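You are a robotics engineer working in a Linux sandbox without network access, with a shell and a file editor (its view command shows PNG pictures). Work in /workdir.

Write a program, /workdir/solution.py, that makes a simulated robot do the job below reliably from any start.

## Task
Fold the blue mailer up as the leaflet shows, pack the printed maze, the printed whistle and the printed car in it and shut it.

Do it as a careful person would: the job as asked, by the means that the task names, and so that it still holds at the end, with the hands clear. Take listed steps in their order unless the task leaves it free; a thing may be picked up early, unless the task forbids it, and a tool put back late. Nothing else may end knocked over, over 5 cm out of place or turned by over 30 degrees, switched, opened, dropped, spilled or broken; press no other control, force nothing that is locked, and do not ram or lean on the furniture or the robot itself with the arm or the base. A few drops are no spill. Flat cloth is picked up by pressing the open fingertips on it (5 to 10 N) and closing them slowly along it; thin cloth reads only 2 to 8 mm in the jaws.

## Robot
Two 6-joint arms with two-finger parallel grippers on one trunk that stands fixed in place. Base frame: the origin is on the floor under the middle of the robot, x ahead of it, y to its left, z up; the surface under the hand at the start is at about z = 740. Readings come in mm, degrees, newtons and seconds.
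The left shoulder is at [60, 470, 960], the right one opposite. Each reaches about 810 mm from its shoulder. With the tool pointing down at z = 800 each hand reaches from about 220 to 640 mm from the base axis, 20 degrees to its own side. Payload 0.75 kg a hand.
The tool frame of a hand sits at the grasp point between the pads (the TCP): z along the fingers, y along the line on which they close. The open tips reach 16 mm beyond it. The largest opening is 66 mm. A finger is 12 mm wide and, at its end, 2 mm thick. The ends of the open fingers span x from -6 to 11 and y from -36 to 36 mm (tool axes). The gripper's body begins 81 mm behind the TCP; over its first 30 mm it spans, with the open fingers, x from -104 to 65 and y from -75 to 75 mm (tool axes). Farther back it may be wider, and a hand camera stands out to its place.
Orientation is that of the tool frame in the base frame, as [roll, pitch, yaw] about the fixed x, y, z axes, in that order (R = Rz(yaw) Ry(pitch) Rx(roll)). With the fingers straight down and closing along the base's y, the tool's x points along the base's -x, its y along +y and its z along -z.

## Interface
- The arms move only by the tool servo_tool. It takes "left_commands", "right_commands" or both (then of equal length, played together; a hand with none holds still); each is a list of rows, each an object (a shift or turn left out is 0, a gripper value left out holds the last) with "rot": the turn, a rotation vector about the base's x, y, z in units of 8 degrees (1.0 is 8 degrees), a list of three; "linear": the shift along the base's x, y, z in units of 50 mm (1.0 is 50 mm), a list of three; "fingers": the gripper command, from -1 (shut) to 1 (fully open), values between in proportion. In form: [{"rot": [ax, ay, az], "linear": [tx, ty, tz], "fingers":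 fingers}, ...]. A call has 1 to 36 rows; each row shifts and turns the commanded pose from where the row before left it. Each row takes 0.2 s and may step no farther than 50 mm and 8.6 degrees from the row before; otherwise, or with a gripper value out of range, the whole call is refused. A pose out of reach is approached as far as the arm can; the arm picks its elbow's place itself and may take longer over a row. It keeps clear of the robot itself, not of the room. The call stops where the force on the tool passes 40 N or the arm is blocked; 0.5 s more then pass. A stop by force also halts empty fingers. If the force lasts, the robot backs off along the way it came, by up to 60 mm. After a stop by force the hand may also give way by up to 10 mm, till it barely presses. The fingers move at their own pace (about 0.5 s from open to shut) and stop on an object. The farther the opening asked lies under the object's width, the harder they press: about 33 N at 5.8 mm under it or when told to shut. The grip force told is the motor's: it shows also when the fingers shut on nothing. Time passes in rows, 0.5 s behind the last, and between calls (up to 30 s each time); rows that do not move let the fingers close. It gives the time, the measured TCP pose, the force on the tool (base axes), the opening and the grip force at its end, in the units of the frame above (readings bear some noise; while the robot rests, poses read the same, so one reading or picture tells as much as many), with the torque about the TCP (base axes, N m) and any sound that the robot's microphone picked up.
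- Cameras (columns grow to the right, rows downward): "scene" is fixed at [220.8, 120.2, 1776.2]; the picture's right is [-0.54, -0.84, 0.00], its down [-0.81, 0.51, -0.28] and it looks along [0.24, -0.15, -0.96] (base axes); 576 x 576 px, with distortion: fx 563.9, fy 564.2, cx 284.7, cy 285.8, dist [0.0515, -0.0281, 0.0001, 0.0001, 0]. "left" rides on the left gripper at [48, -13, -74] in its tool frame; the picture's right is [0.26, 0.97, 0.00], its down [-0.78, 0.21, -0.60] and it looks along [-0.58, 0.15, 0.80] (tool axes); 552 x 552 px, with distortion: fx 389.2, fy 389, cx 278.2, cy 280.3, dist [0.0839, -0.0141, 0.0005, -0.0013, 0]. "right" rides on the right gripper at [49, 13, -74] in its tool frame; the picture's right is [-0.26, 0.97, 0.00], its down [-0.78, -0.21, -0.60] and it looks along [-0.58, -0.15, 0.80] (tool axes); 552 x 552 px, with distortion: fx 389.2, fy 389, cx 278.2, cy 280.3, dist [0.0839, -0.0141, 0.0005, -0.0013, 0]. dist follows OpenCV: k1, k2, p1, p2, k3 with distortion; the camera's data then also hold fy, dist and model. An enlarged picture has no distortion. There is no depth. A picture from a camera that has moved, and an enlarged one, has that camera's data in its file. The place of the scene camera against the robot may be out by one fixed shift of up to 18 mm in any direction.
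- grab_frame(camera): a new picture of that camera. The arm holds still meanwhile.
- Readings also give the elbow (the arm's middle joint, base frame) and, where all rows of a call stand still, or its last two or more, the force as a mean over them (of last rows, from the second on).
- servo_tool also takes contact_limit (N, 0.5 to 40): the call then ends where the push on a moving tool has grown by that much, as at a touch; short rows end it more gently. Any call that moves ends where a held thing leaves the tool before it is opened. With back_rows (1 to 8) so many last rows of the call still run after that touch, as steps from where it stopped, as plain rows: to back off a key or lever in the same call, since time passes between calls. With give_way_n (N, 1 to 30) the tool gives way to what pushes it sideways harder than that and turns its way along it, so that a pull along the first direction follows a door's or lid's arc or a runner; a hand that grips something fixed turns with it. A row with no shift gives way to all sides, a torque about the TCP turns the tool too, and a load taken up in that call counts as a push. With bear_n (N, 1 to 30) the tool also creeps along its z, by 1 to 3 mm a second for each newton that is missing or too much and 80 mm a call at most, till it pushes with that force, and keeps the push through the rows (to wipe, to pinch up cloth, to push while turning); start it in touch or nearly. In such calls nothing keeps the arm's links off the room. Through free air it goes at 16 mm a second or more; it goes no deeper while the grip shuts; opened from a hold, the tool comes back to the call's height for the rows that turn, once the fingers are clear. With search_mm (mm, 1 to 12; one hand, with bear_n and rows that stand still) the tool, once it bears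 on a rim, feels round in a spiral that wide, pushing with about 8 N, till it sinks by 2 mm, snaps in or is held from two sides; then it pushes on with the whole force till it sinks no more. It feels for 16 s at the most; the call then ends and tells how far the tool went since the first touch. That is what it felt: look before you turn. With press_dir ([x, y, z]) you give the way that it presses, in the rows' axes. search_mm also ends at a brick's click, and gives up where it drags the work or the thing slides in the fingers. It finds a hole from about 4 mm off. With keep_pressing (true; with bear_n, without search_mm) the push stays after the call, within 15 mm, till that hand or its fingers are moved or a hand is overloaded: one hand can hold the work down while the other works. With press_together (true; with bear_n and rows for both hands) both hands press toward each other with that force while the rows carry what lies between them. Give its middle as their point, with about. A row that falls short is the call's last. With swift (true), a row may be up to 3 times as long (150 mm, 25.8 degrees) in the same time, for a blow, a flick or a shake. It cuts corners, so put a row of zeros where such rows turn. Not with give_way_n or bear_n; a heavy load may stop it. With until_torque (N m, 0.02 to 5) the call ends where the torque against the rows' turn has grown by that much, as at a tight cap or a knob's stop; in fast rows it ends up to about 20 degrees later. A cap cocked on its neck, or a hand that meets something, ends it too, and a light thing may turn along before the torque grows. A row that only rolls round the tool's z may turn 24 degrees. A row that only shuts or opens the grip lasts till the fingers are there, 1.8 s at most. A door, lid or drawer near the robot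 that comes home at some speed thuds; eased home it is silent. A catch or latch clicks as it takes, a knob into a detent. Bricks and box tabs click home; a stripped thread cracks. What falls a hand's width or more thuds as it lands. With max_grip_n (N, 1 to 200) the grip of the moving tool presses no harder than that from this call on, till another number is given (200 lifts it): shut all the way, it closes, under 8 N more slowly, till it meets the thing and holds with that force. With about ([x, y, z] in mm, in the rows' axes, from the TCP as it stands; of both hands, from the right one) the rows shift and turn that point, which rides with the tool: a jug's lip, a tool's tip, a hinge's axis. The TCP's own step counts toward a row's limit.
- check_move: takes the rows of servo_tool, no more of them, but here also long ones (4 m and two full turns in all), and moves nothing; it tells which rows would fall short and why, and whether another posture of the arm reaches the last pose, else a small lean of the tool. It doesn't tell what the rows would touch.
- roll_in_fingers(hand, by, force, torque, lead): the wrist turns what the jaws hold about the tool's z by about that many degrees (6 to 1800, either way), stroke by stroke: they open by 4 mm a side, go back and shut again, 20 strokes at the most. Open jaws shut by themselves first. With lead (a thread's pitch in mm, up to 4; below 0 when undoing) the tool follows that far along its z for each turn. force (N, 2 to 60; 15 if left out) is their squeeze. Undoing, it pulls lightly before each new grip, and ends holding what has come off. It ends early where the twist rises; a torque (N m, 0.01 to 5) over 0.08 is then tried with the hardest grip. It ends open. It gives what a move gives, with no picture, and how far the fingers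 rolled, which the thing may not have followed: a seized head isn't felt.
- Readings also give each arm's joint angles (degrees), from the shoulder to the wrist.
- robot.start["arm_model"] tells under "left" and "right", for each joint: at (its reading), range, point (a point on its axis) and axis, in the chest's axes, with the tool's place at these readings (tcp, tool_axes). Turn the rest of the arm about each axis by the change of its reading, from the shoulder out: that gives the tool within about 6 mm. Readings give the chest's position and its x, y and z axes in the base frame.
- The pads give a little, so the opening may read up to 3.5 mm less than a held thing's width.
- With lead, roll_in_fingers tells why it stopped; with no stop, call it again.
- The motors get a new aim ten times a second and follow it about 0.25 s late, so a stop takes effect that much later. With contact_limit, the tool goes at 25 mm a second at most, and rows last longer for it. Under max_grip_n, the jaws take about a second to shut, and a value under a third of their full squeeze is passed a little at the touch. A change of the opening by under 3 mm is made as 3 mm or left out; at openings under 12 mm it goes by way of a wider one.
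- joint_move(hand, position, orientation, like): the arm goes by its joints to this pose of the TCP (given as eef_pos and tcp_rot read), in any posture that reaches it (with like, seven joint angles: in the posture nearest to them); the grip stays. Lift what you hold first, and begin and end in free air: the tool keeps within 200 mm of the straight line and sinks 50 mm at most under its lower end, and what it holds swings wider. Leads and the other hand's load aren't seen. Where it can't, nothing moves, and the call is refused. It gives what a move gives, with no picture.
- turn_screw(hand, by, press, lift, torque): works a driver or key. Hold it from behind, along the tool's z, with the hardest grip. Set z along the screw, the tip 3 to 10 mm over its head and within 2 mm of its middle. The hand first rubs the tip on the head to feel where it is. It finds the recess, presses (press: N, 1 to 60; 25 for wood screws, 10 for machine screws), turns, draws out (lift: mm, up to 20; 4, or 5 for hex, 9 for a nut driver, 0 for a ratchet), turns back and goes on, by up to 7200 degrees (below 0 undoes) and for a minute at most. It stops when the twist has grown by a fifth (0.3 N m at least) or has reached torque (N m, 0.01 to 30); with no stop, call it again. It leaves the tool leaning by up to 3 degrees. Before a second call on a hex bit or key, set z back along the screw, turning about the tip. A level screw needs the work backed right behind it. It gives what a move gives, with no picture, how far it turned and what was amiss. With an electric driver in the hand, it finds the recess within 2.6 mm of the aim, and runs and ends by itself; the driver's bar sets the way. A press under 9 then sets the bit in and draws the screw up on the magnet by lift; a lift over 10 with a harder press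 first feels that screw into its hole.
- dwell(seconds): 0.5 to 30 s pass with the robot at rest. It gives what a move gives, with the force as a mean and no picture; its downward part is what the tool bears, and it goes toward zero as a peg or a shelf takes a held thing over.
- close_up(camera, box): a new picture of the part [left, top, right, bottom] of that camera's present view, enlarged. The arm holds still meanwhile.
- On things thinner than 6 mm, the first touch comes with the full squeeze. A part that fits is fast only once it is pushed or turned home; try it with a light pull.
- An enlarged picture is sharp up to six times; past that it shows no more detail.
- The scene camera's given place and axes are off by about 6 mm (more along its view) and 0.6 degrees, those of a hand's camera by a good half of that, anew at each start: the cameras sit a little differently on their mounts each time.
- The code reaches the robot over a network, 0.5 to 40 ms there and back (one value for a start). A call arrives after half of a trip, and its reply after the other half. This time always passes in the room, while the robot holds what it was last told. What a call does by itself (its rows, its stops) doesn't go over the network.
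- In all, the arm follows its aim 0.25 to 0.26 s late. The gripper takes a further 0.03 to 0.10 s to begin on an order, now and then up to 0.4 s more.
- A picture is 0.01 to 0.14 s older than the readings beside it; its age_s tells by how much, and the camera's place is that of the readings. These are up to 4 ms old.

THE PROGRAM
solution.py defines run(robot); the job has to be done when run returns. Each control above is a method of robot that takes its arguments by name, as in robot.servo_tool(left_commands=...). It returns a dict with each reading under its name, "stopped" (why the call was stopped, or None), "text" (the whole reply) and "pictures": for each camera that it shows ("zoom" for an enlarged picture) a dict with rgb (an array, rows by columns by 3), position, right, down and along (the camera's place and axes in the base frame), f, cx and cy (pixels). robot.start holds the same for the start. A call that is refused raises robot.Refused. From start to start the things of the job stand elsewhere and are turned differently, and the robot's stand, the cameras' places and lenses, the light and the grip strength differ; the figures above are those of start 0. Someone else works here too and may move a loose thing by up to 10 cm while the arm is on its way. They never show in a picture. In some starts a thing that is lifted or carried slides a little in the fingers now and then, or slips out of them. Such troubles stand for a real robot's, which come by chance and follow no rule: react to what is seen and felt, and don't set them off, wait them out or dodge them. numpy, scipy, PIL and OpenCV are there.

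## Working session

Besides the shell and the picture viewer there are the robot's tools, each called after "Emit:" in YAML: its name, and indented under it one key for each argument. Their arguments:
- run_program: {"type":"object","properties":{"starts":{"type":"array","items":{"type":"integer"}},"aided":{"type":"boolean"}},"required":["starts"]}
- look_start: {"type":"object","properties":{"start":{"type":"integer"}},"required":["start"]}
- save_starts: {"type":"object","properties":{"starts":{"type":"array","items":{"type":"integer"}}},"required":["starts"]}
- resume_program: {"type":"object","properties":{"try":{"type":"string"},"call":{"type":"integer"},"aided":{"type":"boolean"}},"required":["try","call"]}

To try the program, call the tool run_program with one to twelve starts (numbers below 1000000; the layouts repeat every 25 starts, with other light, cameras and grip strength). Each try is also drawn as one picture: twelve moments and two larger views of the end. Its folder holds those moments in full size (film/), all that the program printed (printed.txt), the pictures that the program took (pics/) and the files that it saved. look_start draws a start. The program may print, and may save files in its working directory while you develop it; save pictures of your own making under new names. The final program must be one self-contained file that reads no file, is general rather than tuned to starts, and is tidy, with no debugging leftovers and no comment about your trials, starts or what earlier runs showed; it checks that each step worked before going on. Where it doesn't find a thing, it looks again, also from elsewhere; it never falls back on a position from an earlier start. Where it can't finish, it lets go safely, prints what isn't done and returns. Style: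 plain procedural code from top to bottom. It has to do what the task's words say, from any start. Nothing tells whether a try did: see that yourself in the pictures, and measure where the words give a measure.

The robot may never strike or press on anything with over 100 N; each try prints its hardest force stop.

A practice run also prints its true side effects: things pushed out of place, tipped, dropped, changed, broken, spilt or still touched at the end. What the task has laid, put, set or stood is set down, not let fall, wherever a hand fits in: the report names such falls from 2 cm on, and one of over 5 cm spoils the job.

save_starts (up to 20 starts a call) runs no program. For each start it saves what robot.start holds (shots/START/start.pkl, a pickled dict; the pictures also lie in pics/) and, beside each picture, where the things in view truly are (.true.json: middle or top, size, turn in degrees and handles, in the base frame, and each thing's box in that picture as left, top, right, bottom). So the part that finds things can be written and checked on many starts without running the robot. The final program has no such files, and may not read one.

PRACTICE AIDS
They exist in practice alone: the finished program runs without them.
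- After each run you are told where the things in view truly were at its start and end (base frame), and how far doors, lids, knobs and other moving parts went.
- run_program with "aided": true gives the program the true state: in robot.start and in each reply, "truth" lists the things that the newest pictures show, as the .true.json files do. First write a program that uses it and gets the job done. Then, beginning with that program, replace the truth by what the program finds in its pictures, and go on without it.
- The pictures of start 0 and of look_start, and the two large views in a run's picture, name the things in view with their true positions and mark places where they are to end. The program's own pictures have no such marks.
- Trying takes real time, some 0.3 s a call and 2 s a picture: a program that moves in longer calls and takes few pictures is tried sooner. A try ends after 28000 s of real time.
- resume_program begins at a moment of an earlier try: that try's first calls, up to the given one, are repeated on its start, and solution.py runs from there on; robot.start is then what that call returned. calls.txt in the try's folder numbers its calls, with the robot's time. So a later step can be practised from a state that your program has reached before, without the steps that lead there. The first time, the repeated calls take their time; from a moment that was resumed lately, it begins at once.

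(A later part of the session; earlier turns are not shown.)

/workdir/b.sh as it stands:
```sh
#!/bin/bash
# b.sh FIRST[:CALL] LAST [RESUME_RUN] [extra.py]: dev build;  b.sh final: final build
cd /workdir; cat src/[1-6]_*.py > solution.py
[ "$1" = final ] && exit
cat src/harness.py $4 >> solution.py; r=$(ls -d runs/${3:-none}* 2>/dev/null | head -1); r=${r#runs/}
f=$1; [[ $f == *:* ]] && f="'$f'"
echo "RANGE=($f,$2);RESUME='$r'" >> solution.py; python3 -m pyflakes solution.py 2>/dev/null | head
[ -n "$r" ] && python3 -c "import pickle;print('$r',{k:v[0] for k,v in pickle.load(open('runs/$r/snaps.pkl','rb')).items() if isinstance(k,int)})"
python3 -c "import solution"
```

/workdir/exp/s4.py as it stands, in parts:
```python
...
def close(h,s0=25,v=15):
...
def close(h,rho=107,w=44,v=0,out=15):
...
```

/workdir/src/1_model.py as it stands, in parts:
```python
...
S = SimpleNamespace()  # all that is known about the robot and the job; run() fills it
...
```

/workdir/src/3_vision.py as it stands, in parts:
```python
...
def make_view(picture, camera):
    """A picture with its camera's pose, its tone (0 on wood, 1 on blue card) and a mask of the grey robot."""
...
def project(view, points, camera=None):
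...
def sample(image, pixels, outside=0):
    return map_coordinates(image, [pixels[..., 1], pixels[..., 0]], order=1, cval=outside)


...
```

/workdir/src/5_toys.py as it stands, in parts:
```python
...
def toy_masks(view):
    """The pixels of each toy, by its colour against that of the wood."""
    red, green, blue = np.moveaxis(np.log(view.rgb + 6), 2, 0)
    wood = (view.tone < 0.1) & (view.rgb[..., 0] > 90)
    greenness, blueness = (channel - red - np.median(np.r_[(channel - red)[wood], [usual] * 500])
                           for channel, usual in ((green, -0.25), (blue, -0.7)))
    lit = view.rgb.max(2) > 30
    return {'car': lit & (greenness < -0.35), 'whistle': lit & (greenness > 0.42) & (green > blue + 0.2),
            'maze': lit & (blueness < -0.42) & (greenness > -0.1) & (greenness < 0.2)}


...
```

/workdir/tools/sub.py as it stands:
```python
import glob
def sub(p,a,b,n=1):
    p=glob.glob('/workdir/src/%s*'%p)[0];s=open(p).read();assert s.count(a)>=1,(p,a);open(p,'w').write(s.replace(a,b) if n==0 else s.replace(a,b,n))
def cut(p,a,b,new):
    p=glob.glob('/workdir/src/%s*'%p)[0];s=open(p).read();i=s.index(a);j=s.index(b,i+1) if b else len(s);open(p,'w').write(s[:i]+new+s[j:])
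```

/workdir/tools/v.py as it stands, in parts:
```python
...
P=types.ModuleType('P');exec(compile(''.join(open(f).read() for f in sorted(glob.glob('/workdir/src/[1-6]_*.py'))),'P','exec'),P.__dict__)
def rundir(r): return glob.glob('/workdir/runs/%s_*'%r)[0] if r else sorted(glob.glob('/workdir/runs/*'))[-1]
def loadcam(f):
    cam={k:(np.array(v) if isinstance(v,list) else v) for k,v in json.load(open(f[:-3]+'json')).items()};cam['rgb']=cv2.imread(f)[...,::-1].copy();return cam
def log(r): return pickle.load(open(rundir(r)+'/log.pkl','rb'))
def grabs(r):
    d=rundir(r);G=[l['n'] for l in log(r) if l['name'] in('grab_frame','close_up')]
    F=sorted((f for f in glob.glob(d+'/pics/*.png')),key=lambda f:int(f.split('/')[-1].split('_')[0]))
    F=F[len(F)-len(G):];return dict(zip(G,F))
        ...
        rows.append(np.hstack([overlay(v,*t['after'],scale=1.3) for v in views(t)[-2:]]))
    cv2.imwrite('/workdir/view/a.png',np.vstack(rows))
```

```bash
cd /workdir
cat runs/076_start0/out.txt | cut -c1-200
```

```text
== step 0 call 2 t 3 real 1
  cal misfit 0.29 [6, 6] [-0.9 -0.4  0.1  3.4 -2.   3.4] [-0.4  0.1 -0.2 -0.2 -0.6  0.2]
== step 1 call 31 t 74 real 43
31 set_aside car
   35 car [438. 182.] 15 [24. 53.] [430.0, 184.0, 749.0] -164.0 0
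   48 car [454. 353.] 24 [24. 52.] [447.0, 355.0, 749.0] -155.0 0
48 set_aside whistle
   50 whistle [526. 189.] -87 [25. 52.] [515.0, 180.0, 748.0] -104.0 0
   63 whistle [383. 348.] -1 [25. 51.] [386.0, 347.0, 748.0] -18.0 0
== step 2 call 64 t 134 real 68
   68 see 0.93 329,-121,-12.4 e6,-1,-0.2
68 drag
   85 see 0.94 305,-101,-2.5 e5,-2,-0.1
85 drag
   102 see 0.94 298,-100,0.3 e5,-2,-0.2
== step 3 call 102 t 199 real 100
102 pry_wing
   113 see 0.94 298,-100,0.3 e6,-3,-0.3
   127 see 0.90 297,-101,0.3 e5,-3,-0.2 wingR=28
127 lift_lid
   139 see 0.95 298,-101,0.1 e6,-2,-0.3
   149 see 0.89 300,-99,2.3 e5,-3,-0.2 back=44
149 drag
   168 see 0.94 393,-100,1.8 e4,-3,-0.2 back=40
== step 4 call 168 t 351 real 172
168 fold_back
   179 see 0.94 393,-99,1.8 e5,-3,-0.1
   188 see 0.85 392,-100,1.4 e5,-4,-0.3 back=87 earBL=-12 earBR=-13 wingR=27(15)
== step 5 call 188 t 420 real 209
188 pry_front
   200 see 0.85 392,-99,1.4 e6,-3,-0.2 wingR=26(15)
   214 see 0.82 391,-98,1.9 e5,-4,-0.2 front=8 wingR=26(15)
214 pry_front
   228 see 0.81 391,-97,2.0 e5,-3,-0.2 front=24 wingR=25(15)
228 lift_front
   239 see 0.83 391,-97,1.9 e6,-4,-0.2 front=46 wingR=24(15)
239 fold_front
   251 see 0.80 391,-98,2.1 e5,-3,-0.3 wingR=25(15)
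   263 see 0.95 399,-97,4.2 e6,-3,-0.3 front=89 back=85 earFL=-14 earFR=-15 wingR=22(15)
== step 6 call 263 t 596 real 294
263 pull
   275 see 0.95 395,-101,0.4 e6,-4,-0.2 front=86 back=83
275 fold_ear right back
   286 see 0.94 395,-100,0.5 e6,-4,-0.2
   296 see 0.94 394,-99,0.6 e5,-4,-0.3 back=79 earBR=91
296 fold_ear right front
   306 see 0.91 393,-99,0.6 e5,-3,-0.1 front=83 earFR=89
== step 7 call 306 t 718 real 351
306 fold_ear left back
   318 see 0.94 394,-98,0.6 e6,-2,-0.2
   328 LOST 0.48 394,-98,0.6 e5,-3,-0.2 back=79(78) earBL=88(92)
   332 see 0.79 394,-98,0.7 e5,-3,-0.2
332 fold_ear left front
   343 see 0.93 395,-98,0.7 e6,-3,-0.1 front=82 earFL=91
== step 8 call 343 t 843 real 415
343 straighten back
   352 see 0.88 394,-98,0.6 e5,-3,-0.2 back=89
352 straighten front
   360 see 0.95 395,-98,0.8 e6,-3,-0.1 front=89
360 pry_side left
   374 see 0.92 396,-98,0.7 e6,-3,-0.1 innerL=15
374 lift_side left
   386 see 0.93 396,-98,0.4 e6,-2,-0.2 outerL=51 topL=1 earFR=94(90)
386 roll_side left
    392 STOP stopped in row 3 (left hand): the held thing left the tool; the commanded pose is now the measured one ['wrapped', 'roll_side']
    400 heard click, click
   407 see 0.86 393,-98,1.7 e5,-3,-0.1 outerL=89 topL=82 innerL=98 earBL=91(90) earFR=94(90)
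== step 9 call 407 t 985 real 494
407 flatten_wing right
   420 see 0.92 393,-99,1.5 e6,-4,-0.2
   429 see 0.82 392,-99,1.6 e5,-4,-0.3 wingR=-3
429 pry_side right
   443 see 0.90 392,-99,1.8 e5,-4,-0.2 innerR=17
443 lift_side right
    close 448 lift_side r.rail/innerR=3
   455 see 0.93 393,-98,1.8 e6,-4,-0.2 outerR=50
455 roll_side right
    468 heard click, click
   474 see 0.81 392,-99,0.9 e6,-3,-0.3 outerR=89 topR=82 innerR=98 earBR=91
== step 10 call 474 t 1138 real 576
474 pull
   486 see 0.75 396,-15,0.4 e7,-3,0.0
486 pack car
   489 car [455. 353.] 24 [24. 52.] [447.0, 355.0, 749.0] -155.0 0
   505 car [414. -64.] 180 [23. 52.] [407.0, -61.0, 752.0] -179.0 0
505 pack whistle
   507 whistle [382. 348.] -1 [25. 51.] [386.0, 347.0, 748.0] -18.0 0
   523 whistle [416.  37.] 179 [25. 51.] [398.0, 45.0, 751.0] 161.0 0
523 pack maze
   525 maze [550. 273.] 76 [43. 46.] [542.0, 275.0, 748.0] 166.0 0
GIVEUP the maze was not found
```

```bash
cd /workdir && cat > tools/ev.py <<'E'
"""ev.py RUNGLOB: compact event list per try: repeated actions, stops, setbacks, close calls"""
import sys,glob,re,collections
for d in sorted(sum((glob.glob('/workdir/runs/%s*'%a) for a in sys.argv[1:]),[])):
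    L=open(d+'/out.txt').read().splitlines();acts=[];ev=[];close={}
    for l in L:
        m=re.match(r'(\d+) (\w.*)',l)
        if m: acts.append(m.group(2))
        elif 'STOP' in l: ev.append(l.split()[0]+(' slip ' if 'left the tool' in l else ' STOP '+l.split('STOP')[1][:70])+l.split("'")[-2])
        elif any(k in l for k in('SETBACK','LOST','GIVEUP','UNREACH','Error','File')): ev.append(l.strip()[:110])
        elif l.strip().startswith('close'):
            p=l.split()
            for kv in p[3:]:
                k,v=kv.split('=');k=p[2]+':'+k;close[k]=min(close.get(k,99),int(v))
    c=collections.Counter(acts);steps=[l for l in L if l.startswith('==')]
    print(d.split('/')[-1],steps[-1],[l.strip()[4:15] for l in L if 'misfit' in l],'|',', '.join('%s x%d'%kv for kv in c.items() if kv[1]>1 or kv[0].split()[0] in('straighten','latch_side','recover','flatten_wing')))
    for e in ev: print('    ',e)
    print('     close:',' '.join('%s=%d'%kv for kv in close.items() if kv[1]<2))
E
python3 tools/ev.py 076
```

```text
076_start0 == step 10 call 474 t 1138 real 576 ['misfit 0.29'] | drag x3, pry_front x2, pull x2, straighten back x1, straighten front x1, flatten_wing right x1
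     328 LOST 0.48 394,-98,0.6 e5,-3,-0.2 back=79(78) earBL=88(92)
     392 slip roll_side
     GIVEUP the maze was not found
     close: 
076_start1 == step 13 call 657 t 1572 real 797 ['misfit 0.41'] | drag x4, straighten back x1, straighten front x1, pry_side left x3, flatten_wing right x1
     413 slip roll_side
     415 slip roll_side
     484 slip roll_side
     644 slip press_lid
     close: fold_wing:r.cube/wingR=-1 fold_wing:l.cube/wingL=-1 close_lid:r.rail/tuck=-1
076_start2 == step 13 call 596 t 1448 real 731 ['misfit 0.31'] | drag x2, straighten back x1, straighten front x1, latch_side left False x1, flatten_wing right x1
     352 slip roll_side
     354 slip pinch_side
     427 slip roll_side
     close: fold_wing:r.cube/wingR=-1 fold_wing:l.cube/wingL=-1 close_lid:r.rail/tuck=-1
076_start4 == step 13 call 602 t 1451 real 737 ['misfit 0.39'] | drag x3, pry_front x2, straighten back x1, straighten front x1, flatten_wing right x1
     434 slip roll_side
     436 slip roll_side
     close: fold_wing:r.cube/wingR=-1 fold_wing:l.cube/wingL=-1 close_lid:r.rail/tuck=-1
```

```bash
cd /workdir && cat > tools/g.py <<'E'
"""g.py RUN calls...: montage of pictures grabbed at these calls -> view/a.png"""
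from v import *
g=grabs(sys.argv[1]);ns=[int(a) for a in sys.argv[2:]]
if len(ns)==2 and ns[1]<0: ns=[n for n in g if ns[0]<=n<=-ns[1]]
ims=[]
for n in ns:
    im=cv2.resize(cv2.imread(g[n]),(450,450));cv2.putText(im,str(n),(5,18),0,.6,(0,255,255),2);ims.append(im)
c=min(3,len(ims));ims+=[ims[0]*0]*(-len(ims)%c)
cv2.imwrite('/workdir/view/a.png',np.vstack([np.hstack(ims[i:i+c]) for i in range(0,len(ims),c)]));print(ns)
E
sed -i "s|def rundir(r): return glob.glob('/workdir/runs/%s_\*'%r)\[0\] if r|def rundir(r): return glob.glob('/workdir/runs/%s'%(r.replace(',','_start') if ',' in r else r+'_*'))[0] if r|" tools/v.py; python3 tools/g.py 076,0 520 -548
```

```text
[523, 525, 541, 543, 545, 547]
```

View /workdir/view/a.png

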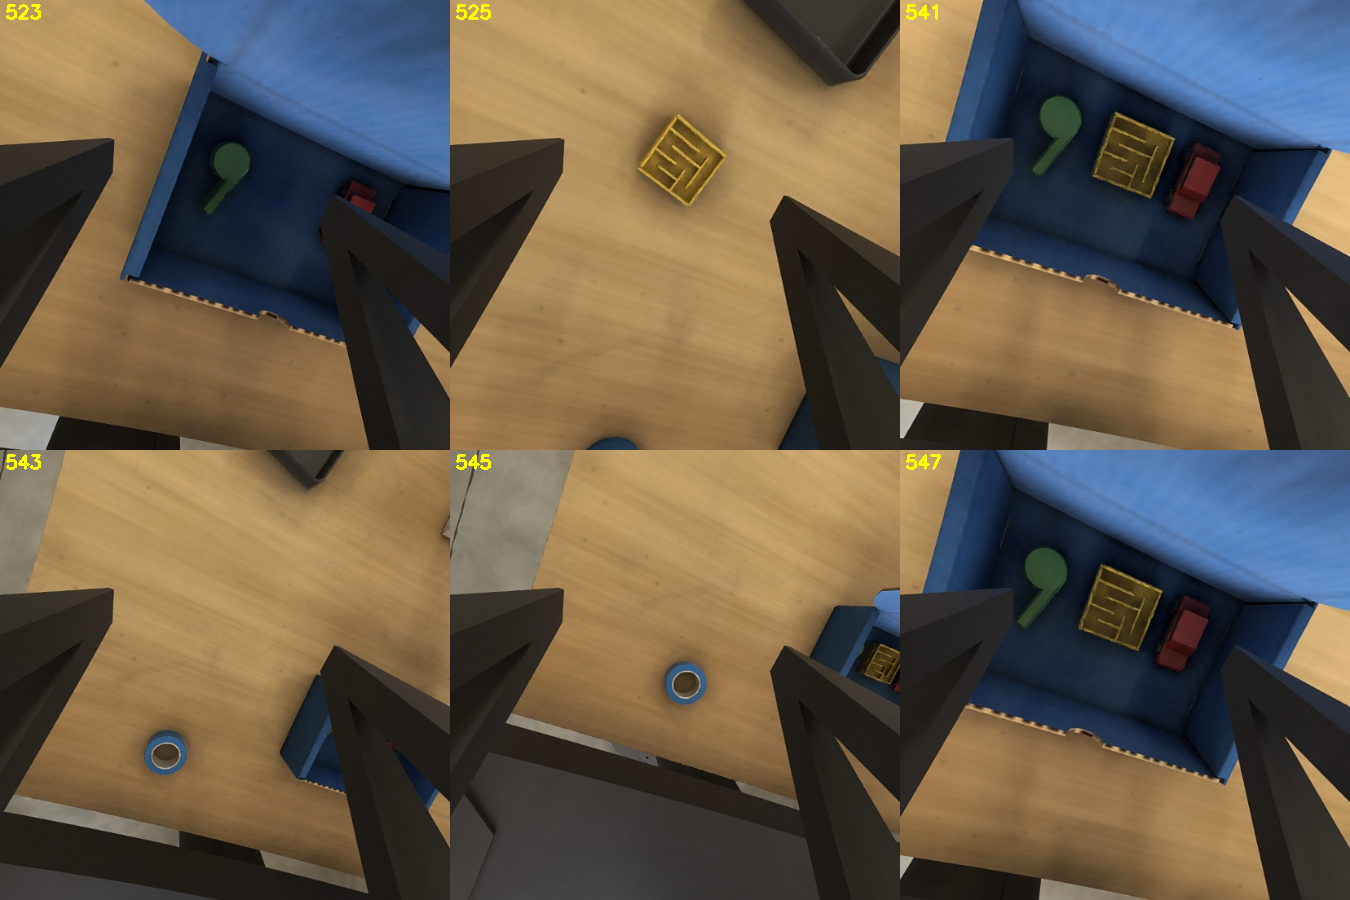

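```bash
cd /workdir && cat > tools/col.py <<'E'
"""col.py: colour stats of toys from logged runs"""
from v import *
import pickle
def samples(r):
    g=grabs(r);L={l['n']:l for l in log(r)};d=rundir(r);S=pickle.load(open(d+'/snaps.pkl','rb'))[1][1]
    for n,f in g.items():
        l=L[n]
        if not f.endswith('left.png') or l['by']!='hand_view' or n<32: continue
        cam=l['true']['left']@S['mount']['left'];v=P.make_view(loadcam(f),cam)
        yield n,l,v
if __name__=='__main__':
  for r in sys.argv[1:]:
    want=[int(x.split()[0]) for x in open(rundir(r)+'/out.txt') if len(x.split())>1 and x.split()[1] in('maze','car','whistle')]+([541,547] if r=='076,0' else [])
    for n,l,v in samples(r):
        if n not in want: continue
        red,green,blue=np.moveaxis(np.log(v.rgb+6),2,0);wood=(v.tone<.1)&(v.rgb[...,0]>90)
        G,B=(c-red-np.median(np.r_[(c-red)[wood],[u]*500]) for c,u in((green,-.25),(blue,-.7)))
        s='%s %d wood G%s B%s'%(r,n,np.percentile(G[wood],[.1,99.9]).round(2).tolist(),np.percentile(B[wood],[.1,99.9]).round(2).tolist())
        off=l['box'][:3,3]-l['B'][:3,3]
        for name,(c,yaw,t) in l['toys'].items():
            if name!='maze': continue
            pts=np.array(c)+off+np.mgrid[-14:15,-14:15,0:1].reshape(3,-1).T;px=P.project(v,pts)
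            if px.min()<0 or px.max()>550: continue
            print(s,name,'z',c[2],'G',*np.percentile(P.sample(G,px),[5,50,95]).round(2),'B',*np.percentile(P.sample(B,px),[5,50,95]).round(2),'B-G',*np.percentile(P.sample(B-G,px),[5,50,95]).round(2),'max',*np.percentile(P.sample(v.rgb.max(2),px),[5,50]).round())
E
python3 tools/col.py 076,0 076,1 076,2 076,4 2>&1 | sed 's/0000000[0-9]*//g; s/9999999[0-9]*/9/g' | cut -c1-200
```

```text
076,0 48 wood G[-0.77, 0.04] B[-0.87, 0.12] maze z 748.0 G -0.09 -0.04 0.02 B -0.89 -0.51 -0.28 B-G -0.82 -0.47 -0.28 max 84.0 121.0
076,0 50 wood G[-0.09, 0.05] B[-0.85, 0.11] maze z 748.0 G -0.09 -0.06 -0.0 B -0.74 -0.46 -0.35 B-G -0.66 -0.4 -0.31 max 106.0 133.0
076,0 489 wood G[-0.76, 0.05] B[-0.89, 0.13] maze z 748.0 G -0.09 -0.04 0.02 B -0.93 -0.53 -0.28 B-G -0.84 -0.49 -0.29 max 87.0 122.0
076,0 525 wood G[-0.09, 0.03] B[-0.87, 0.11] maze z 748.0 G -0.09 -0.06 0.01 B -0.8 -0.5 -0.35 B-G -0.72 -0.45 -0.35 max 93.0 118.0
076,0 541 wood G[-0.64, 0.11] B[-0.44, 0.14] maze z 751.0 G -0.0 0.03 0.08 B -0.45 -0.26 -0.11 B-G -0.47 -0.29 -0.17 max 56.0 73.0
076,0 547 wood G[-0.56, 0.11] B[-0.41, 0.14] maze z 751.0 G -0.0 0.03 0.08 B -0.48 -0.27 -0.15 B-G -0.48 -0.3 -0.21 max 58.0 69.0
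076,1 48 wood G[-0.8, 0.04] B[-0.91, 0.11] maze z 748.0 G -0.09 -0.06 -0.0 B -0.84 -0.53 -0.36 B-G -0.75 -0.47 -0.36 max 97.0 125.0
076,1 63 wood G[-0.84, 0.06] B[-1.05, 0.11] maze z 748.0 G -0.12 -0.07 -0.01 B -1.2 -0.59 -0.38 B-G -1.07 -0.52 -0.37 max 92.0 126.0
076,1 65 wood G[-0.68, 0.03] B[-0.82, 0.12] maze z 748.0 G -0.08 -0.05 0.01 B -0.82 -0.56 -0.34 B-G -0.75 -0.5 -0.35 max 95.0 122.0
076,1 78 wood G[-0.73, 0.03] B[-0.88, 0.12] maze z 748.0 G -0.08 -0.05 0.01 B -0.77 -0.53 -0.36 B-G -0.71 -0.48 -0.37 max 95.0 129.0
076,1 514 wood G[-0.77, 0.06] B[-1.06, 0.12] maze z 748.0 G -0.1 -0.07 -0.01 B -1.05 -0.67 -0.42 B-G -0.94 -0.59 -0.41 max 96.0 123.0
076,1 532 wood G[-0.11, 0.06] B[-0.9, 0.11] maze z 748.0 G -0.13 -0.08 -0.01 B -1.31 -0.65 -0.4 B-G -1.19 -0.58 -0.39 max 80.0 124.0
076,1 550 wood G[-0.08, 0.03] B[-0.88, 0.12] maze z 748.0 G -0.08 -0.05 0.0 B -0.75 -0.52 -0.36 B-G -0.69 -0.47 -0.37 max 104.0 130.0
076,1 566 wood G[-0.57, 0.09] B[-0.51, 0.15] maze z 751.0 G -0.03 -0.0 0.06 B -0.56 -0.36 -0.19 B-G -0.54 -0.36 -0.24 max 61.0 81.0
076,2 35 wood G[-0.8, 0.03] B[-0.86, 0.11] maze z 748.0 G -0.12 -0.08 -0.02 B -1.22 -0.64 -0.39 B-G -1.11 -0.56 -0.37 max 79.0 105.0
076,2 48 wood G[-0.76, 0.03] B[-0.74, 0.11] maze z 748.0 G -0.03 0.1 0.14 B -0.22 0.34 0.45 B-G -0.19 0.24 0.31 max 25.0 30.0
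076,2 50 wood G[-0.1, 0.04] B[-1.04, 0.11] maze z 748.0 G -0.1 -0.08 -0.01 B -0.98 -0.59 -0.4 B-G -0.89 -0.52 -0.39 max 93.0 117.0
076,2 63 wood G[-0.7, 0.04] B[-0.91, 0.12] maze z 748.0 G -0.1 -0.05 0.01 B -1.08 -0.5 -0.26 B-G -0.98 -0.45 -0.27 max 92.0 128.0
076,2 65 wood G[-0.67, 0.03] B[-0.85, 0.11] maze z 748.0 G -0.08 -0.06 0.01 B -0.86 -0.56 -0.37 B-G -0.8 -0.5 -0.37 max 86.0 108.0
076,2 78 wood G[-0.85, 0.03] B[-0.92, 0.12] maze z 748.0 G -0.08 -0.05 -0.0 B -0.85 -0.56 -0.39 B-G -0.78 -0.5 -0.37 max 95.0 114.0
076,2 458 wood G[-0.78, 0.05] B[-1.09, 0.13] maze z 748.0 G -0.07 -0.04 0.02 B -1.01 -0.41 -0.28 B-G -0.94 -0.38 -0.27 max 96.0 125.0
076,2 494 wood G[-0.09, 0.03] B[-0.89, 0.11] maze z 748.0 G -0.08 -0.05 -0.0 B -0.84 -0.53 -0.38 B-G -0.77 -0.48 -0.37 max 104.0 123.0
076,2 510 wood G[-0.04, 0.08] B[-0.41, 0.15] maze z 751.0 G -0.04 -0.01 0.04 B -0.7 -0.42 -0.24 B-G -0.67 -0.41 -0.29 max 53.0 68.0
076,4 35 wood G[-0.77, 0.06] B[-1.07, 0.11] maze z 748.0 G -0.1 -0.07 -0.02 B -1.04 -0.62 -0.43 B-G -0.94 -0.55 -0.42 max 96.0 134.0
076,4 37 wood G[-0.83, 0.06] B[-1.11, 0.11] maze z 748.0 G -0.12 -0.08 -0.02 B -1.16 -0.71 -0.39 B-G -1.04 -0.63 -0.35 max 88.0 133.0
076,4 50 wood G[-0.67, 0.03] B[-0.89, 0.1] maze z 748.0 G -0.08 -0.05 -0.01 B -0.78 -0.51 -0.39 B-G -0.7 -0.46 -0.37 max 97.0 125.0
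076,4 52 wood G[-0.07, 0.04] B[-0.86, 0.11] maze z 748.0 G -0.06 -0.04 0.02 B -0.73 -0.56 -0.41 B-G -0.68 -0.52 -0.42 max 108.0 135.0
076,4 65 wood G[-0.75, 0.05] B[-0.82, 0.1] maze z 748.0 G -0.08 -0.05 0.01 B -0.77 -0.57 -0.37 B-G -0.71 -0.52 -0.38 max 102.0 131.0
076,4 502 wood G[-0.08, 0.03] B[-0.82, 0.1] maze z 748.0 G -0.08 -0.05 0.01 B -0.74 -0.56 -0.32 B-G -0.69 -0.51 -0.35 max 108.0 136.0
076,4 518 wood G[-0.03, 0.1] B[-0.53, 0.15] maze z 751.0 G -0.02 0.01 0.07 B -0.57 -0.37 -0.14 B-G -0.57 -0.38 -0.19 max 53.0 76.0
```

```bash
cd /workdir && cat > /tmp/y.py <<'E'
import sys;sys.path.insert(0,'/workdir/tools')
from col import *
ims=[]
for r,ns in (('076,0',[48,525,541,543]),('076,1',[63,566]),('076,2',[35,510]),('076,4',[518])):
    for n,l,v in samples(r):
        if n not in ns: continue
        red,green,blue=np.moveaxis(np.log(v.rgb+6),2,0);wood=(v.tone<.1)&(v.rgb[...,0]>90)
        G,B=(c-red-np.median(np.r_[(c-red)[wood],[u]*500]) for c,u in((green,-.25),(blue,-.7)))
        y=G-B;im=(v.rgb[...,::-1]*.6).astype(np.uint8);ok=(G>-.2)&(G<.25)
        for t,c in((.1,(255,0,0)),(.15,(0,255,0)),(.2,(0,255,255)),(.3,(0,0,255)),(.42,(255,255,255))): im[(y>t)&ok]=c
        ims.append(cv2.resize(im,(460,460),interpolation=cv2.INTER_NEAREST))
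cv2.imwrite('/workdir/view/a.png',np.vstack([np.hstack(ims[i:i+3]) for i in(0,3,6)]))
E
python3 /tmp/y.py
```

```text
(no output)
```

View /workdir/view/a.png

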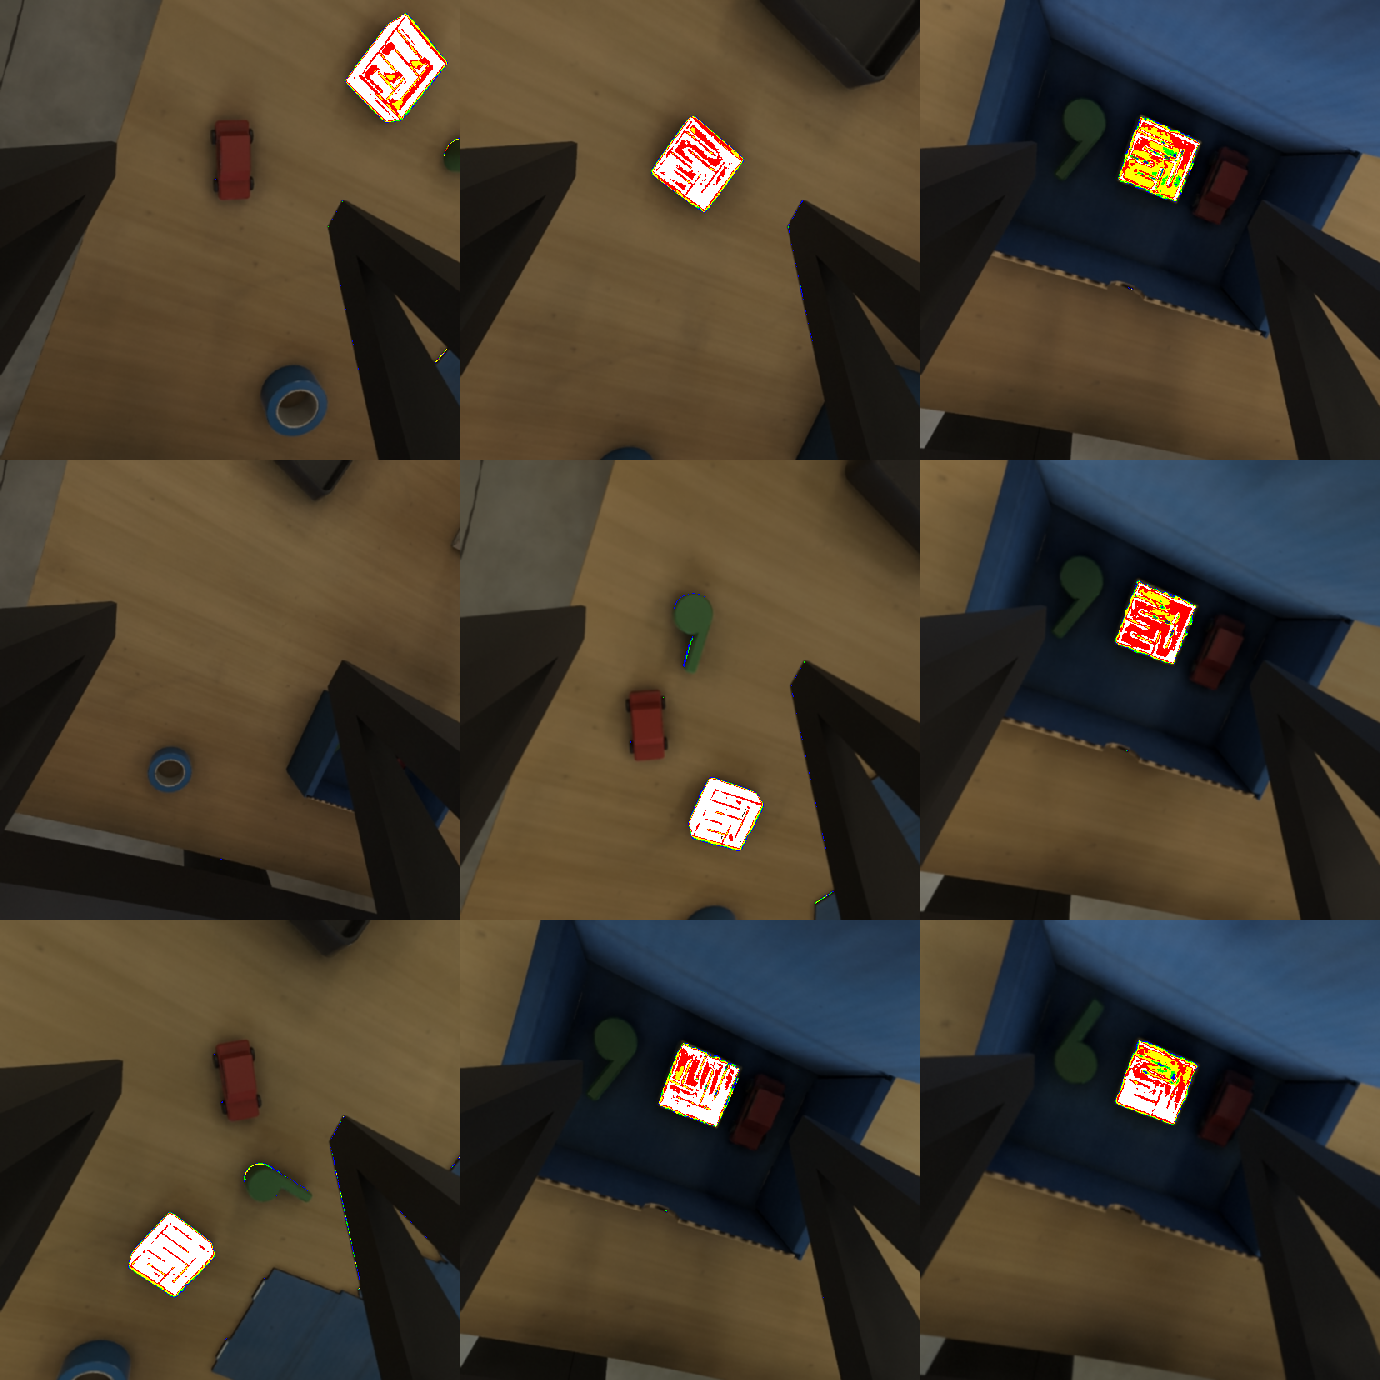

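```bash
cd /workdir/tools && python3 - <<'E'
from sub import *
sub('5',"'maze': lit & (blueness < -0.42) & (greenness > -0.1) & (greenness < 0.2)}","'maze': lit & (greenness - blueness > 0.18) & (abs(greenness) < 0.22)}")
E
cd ..; ./b.sh 0 13
```

```text
(no output)
```

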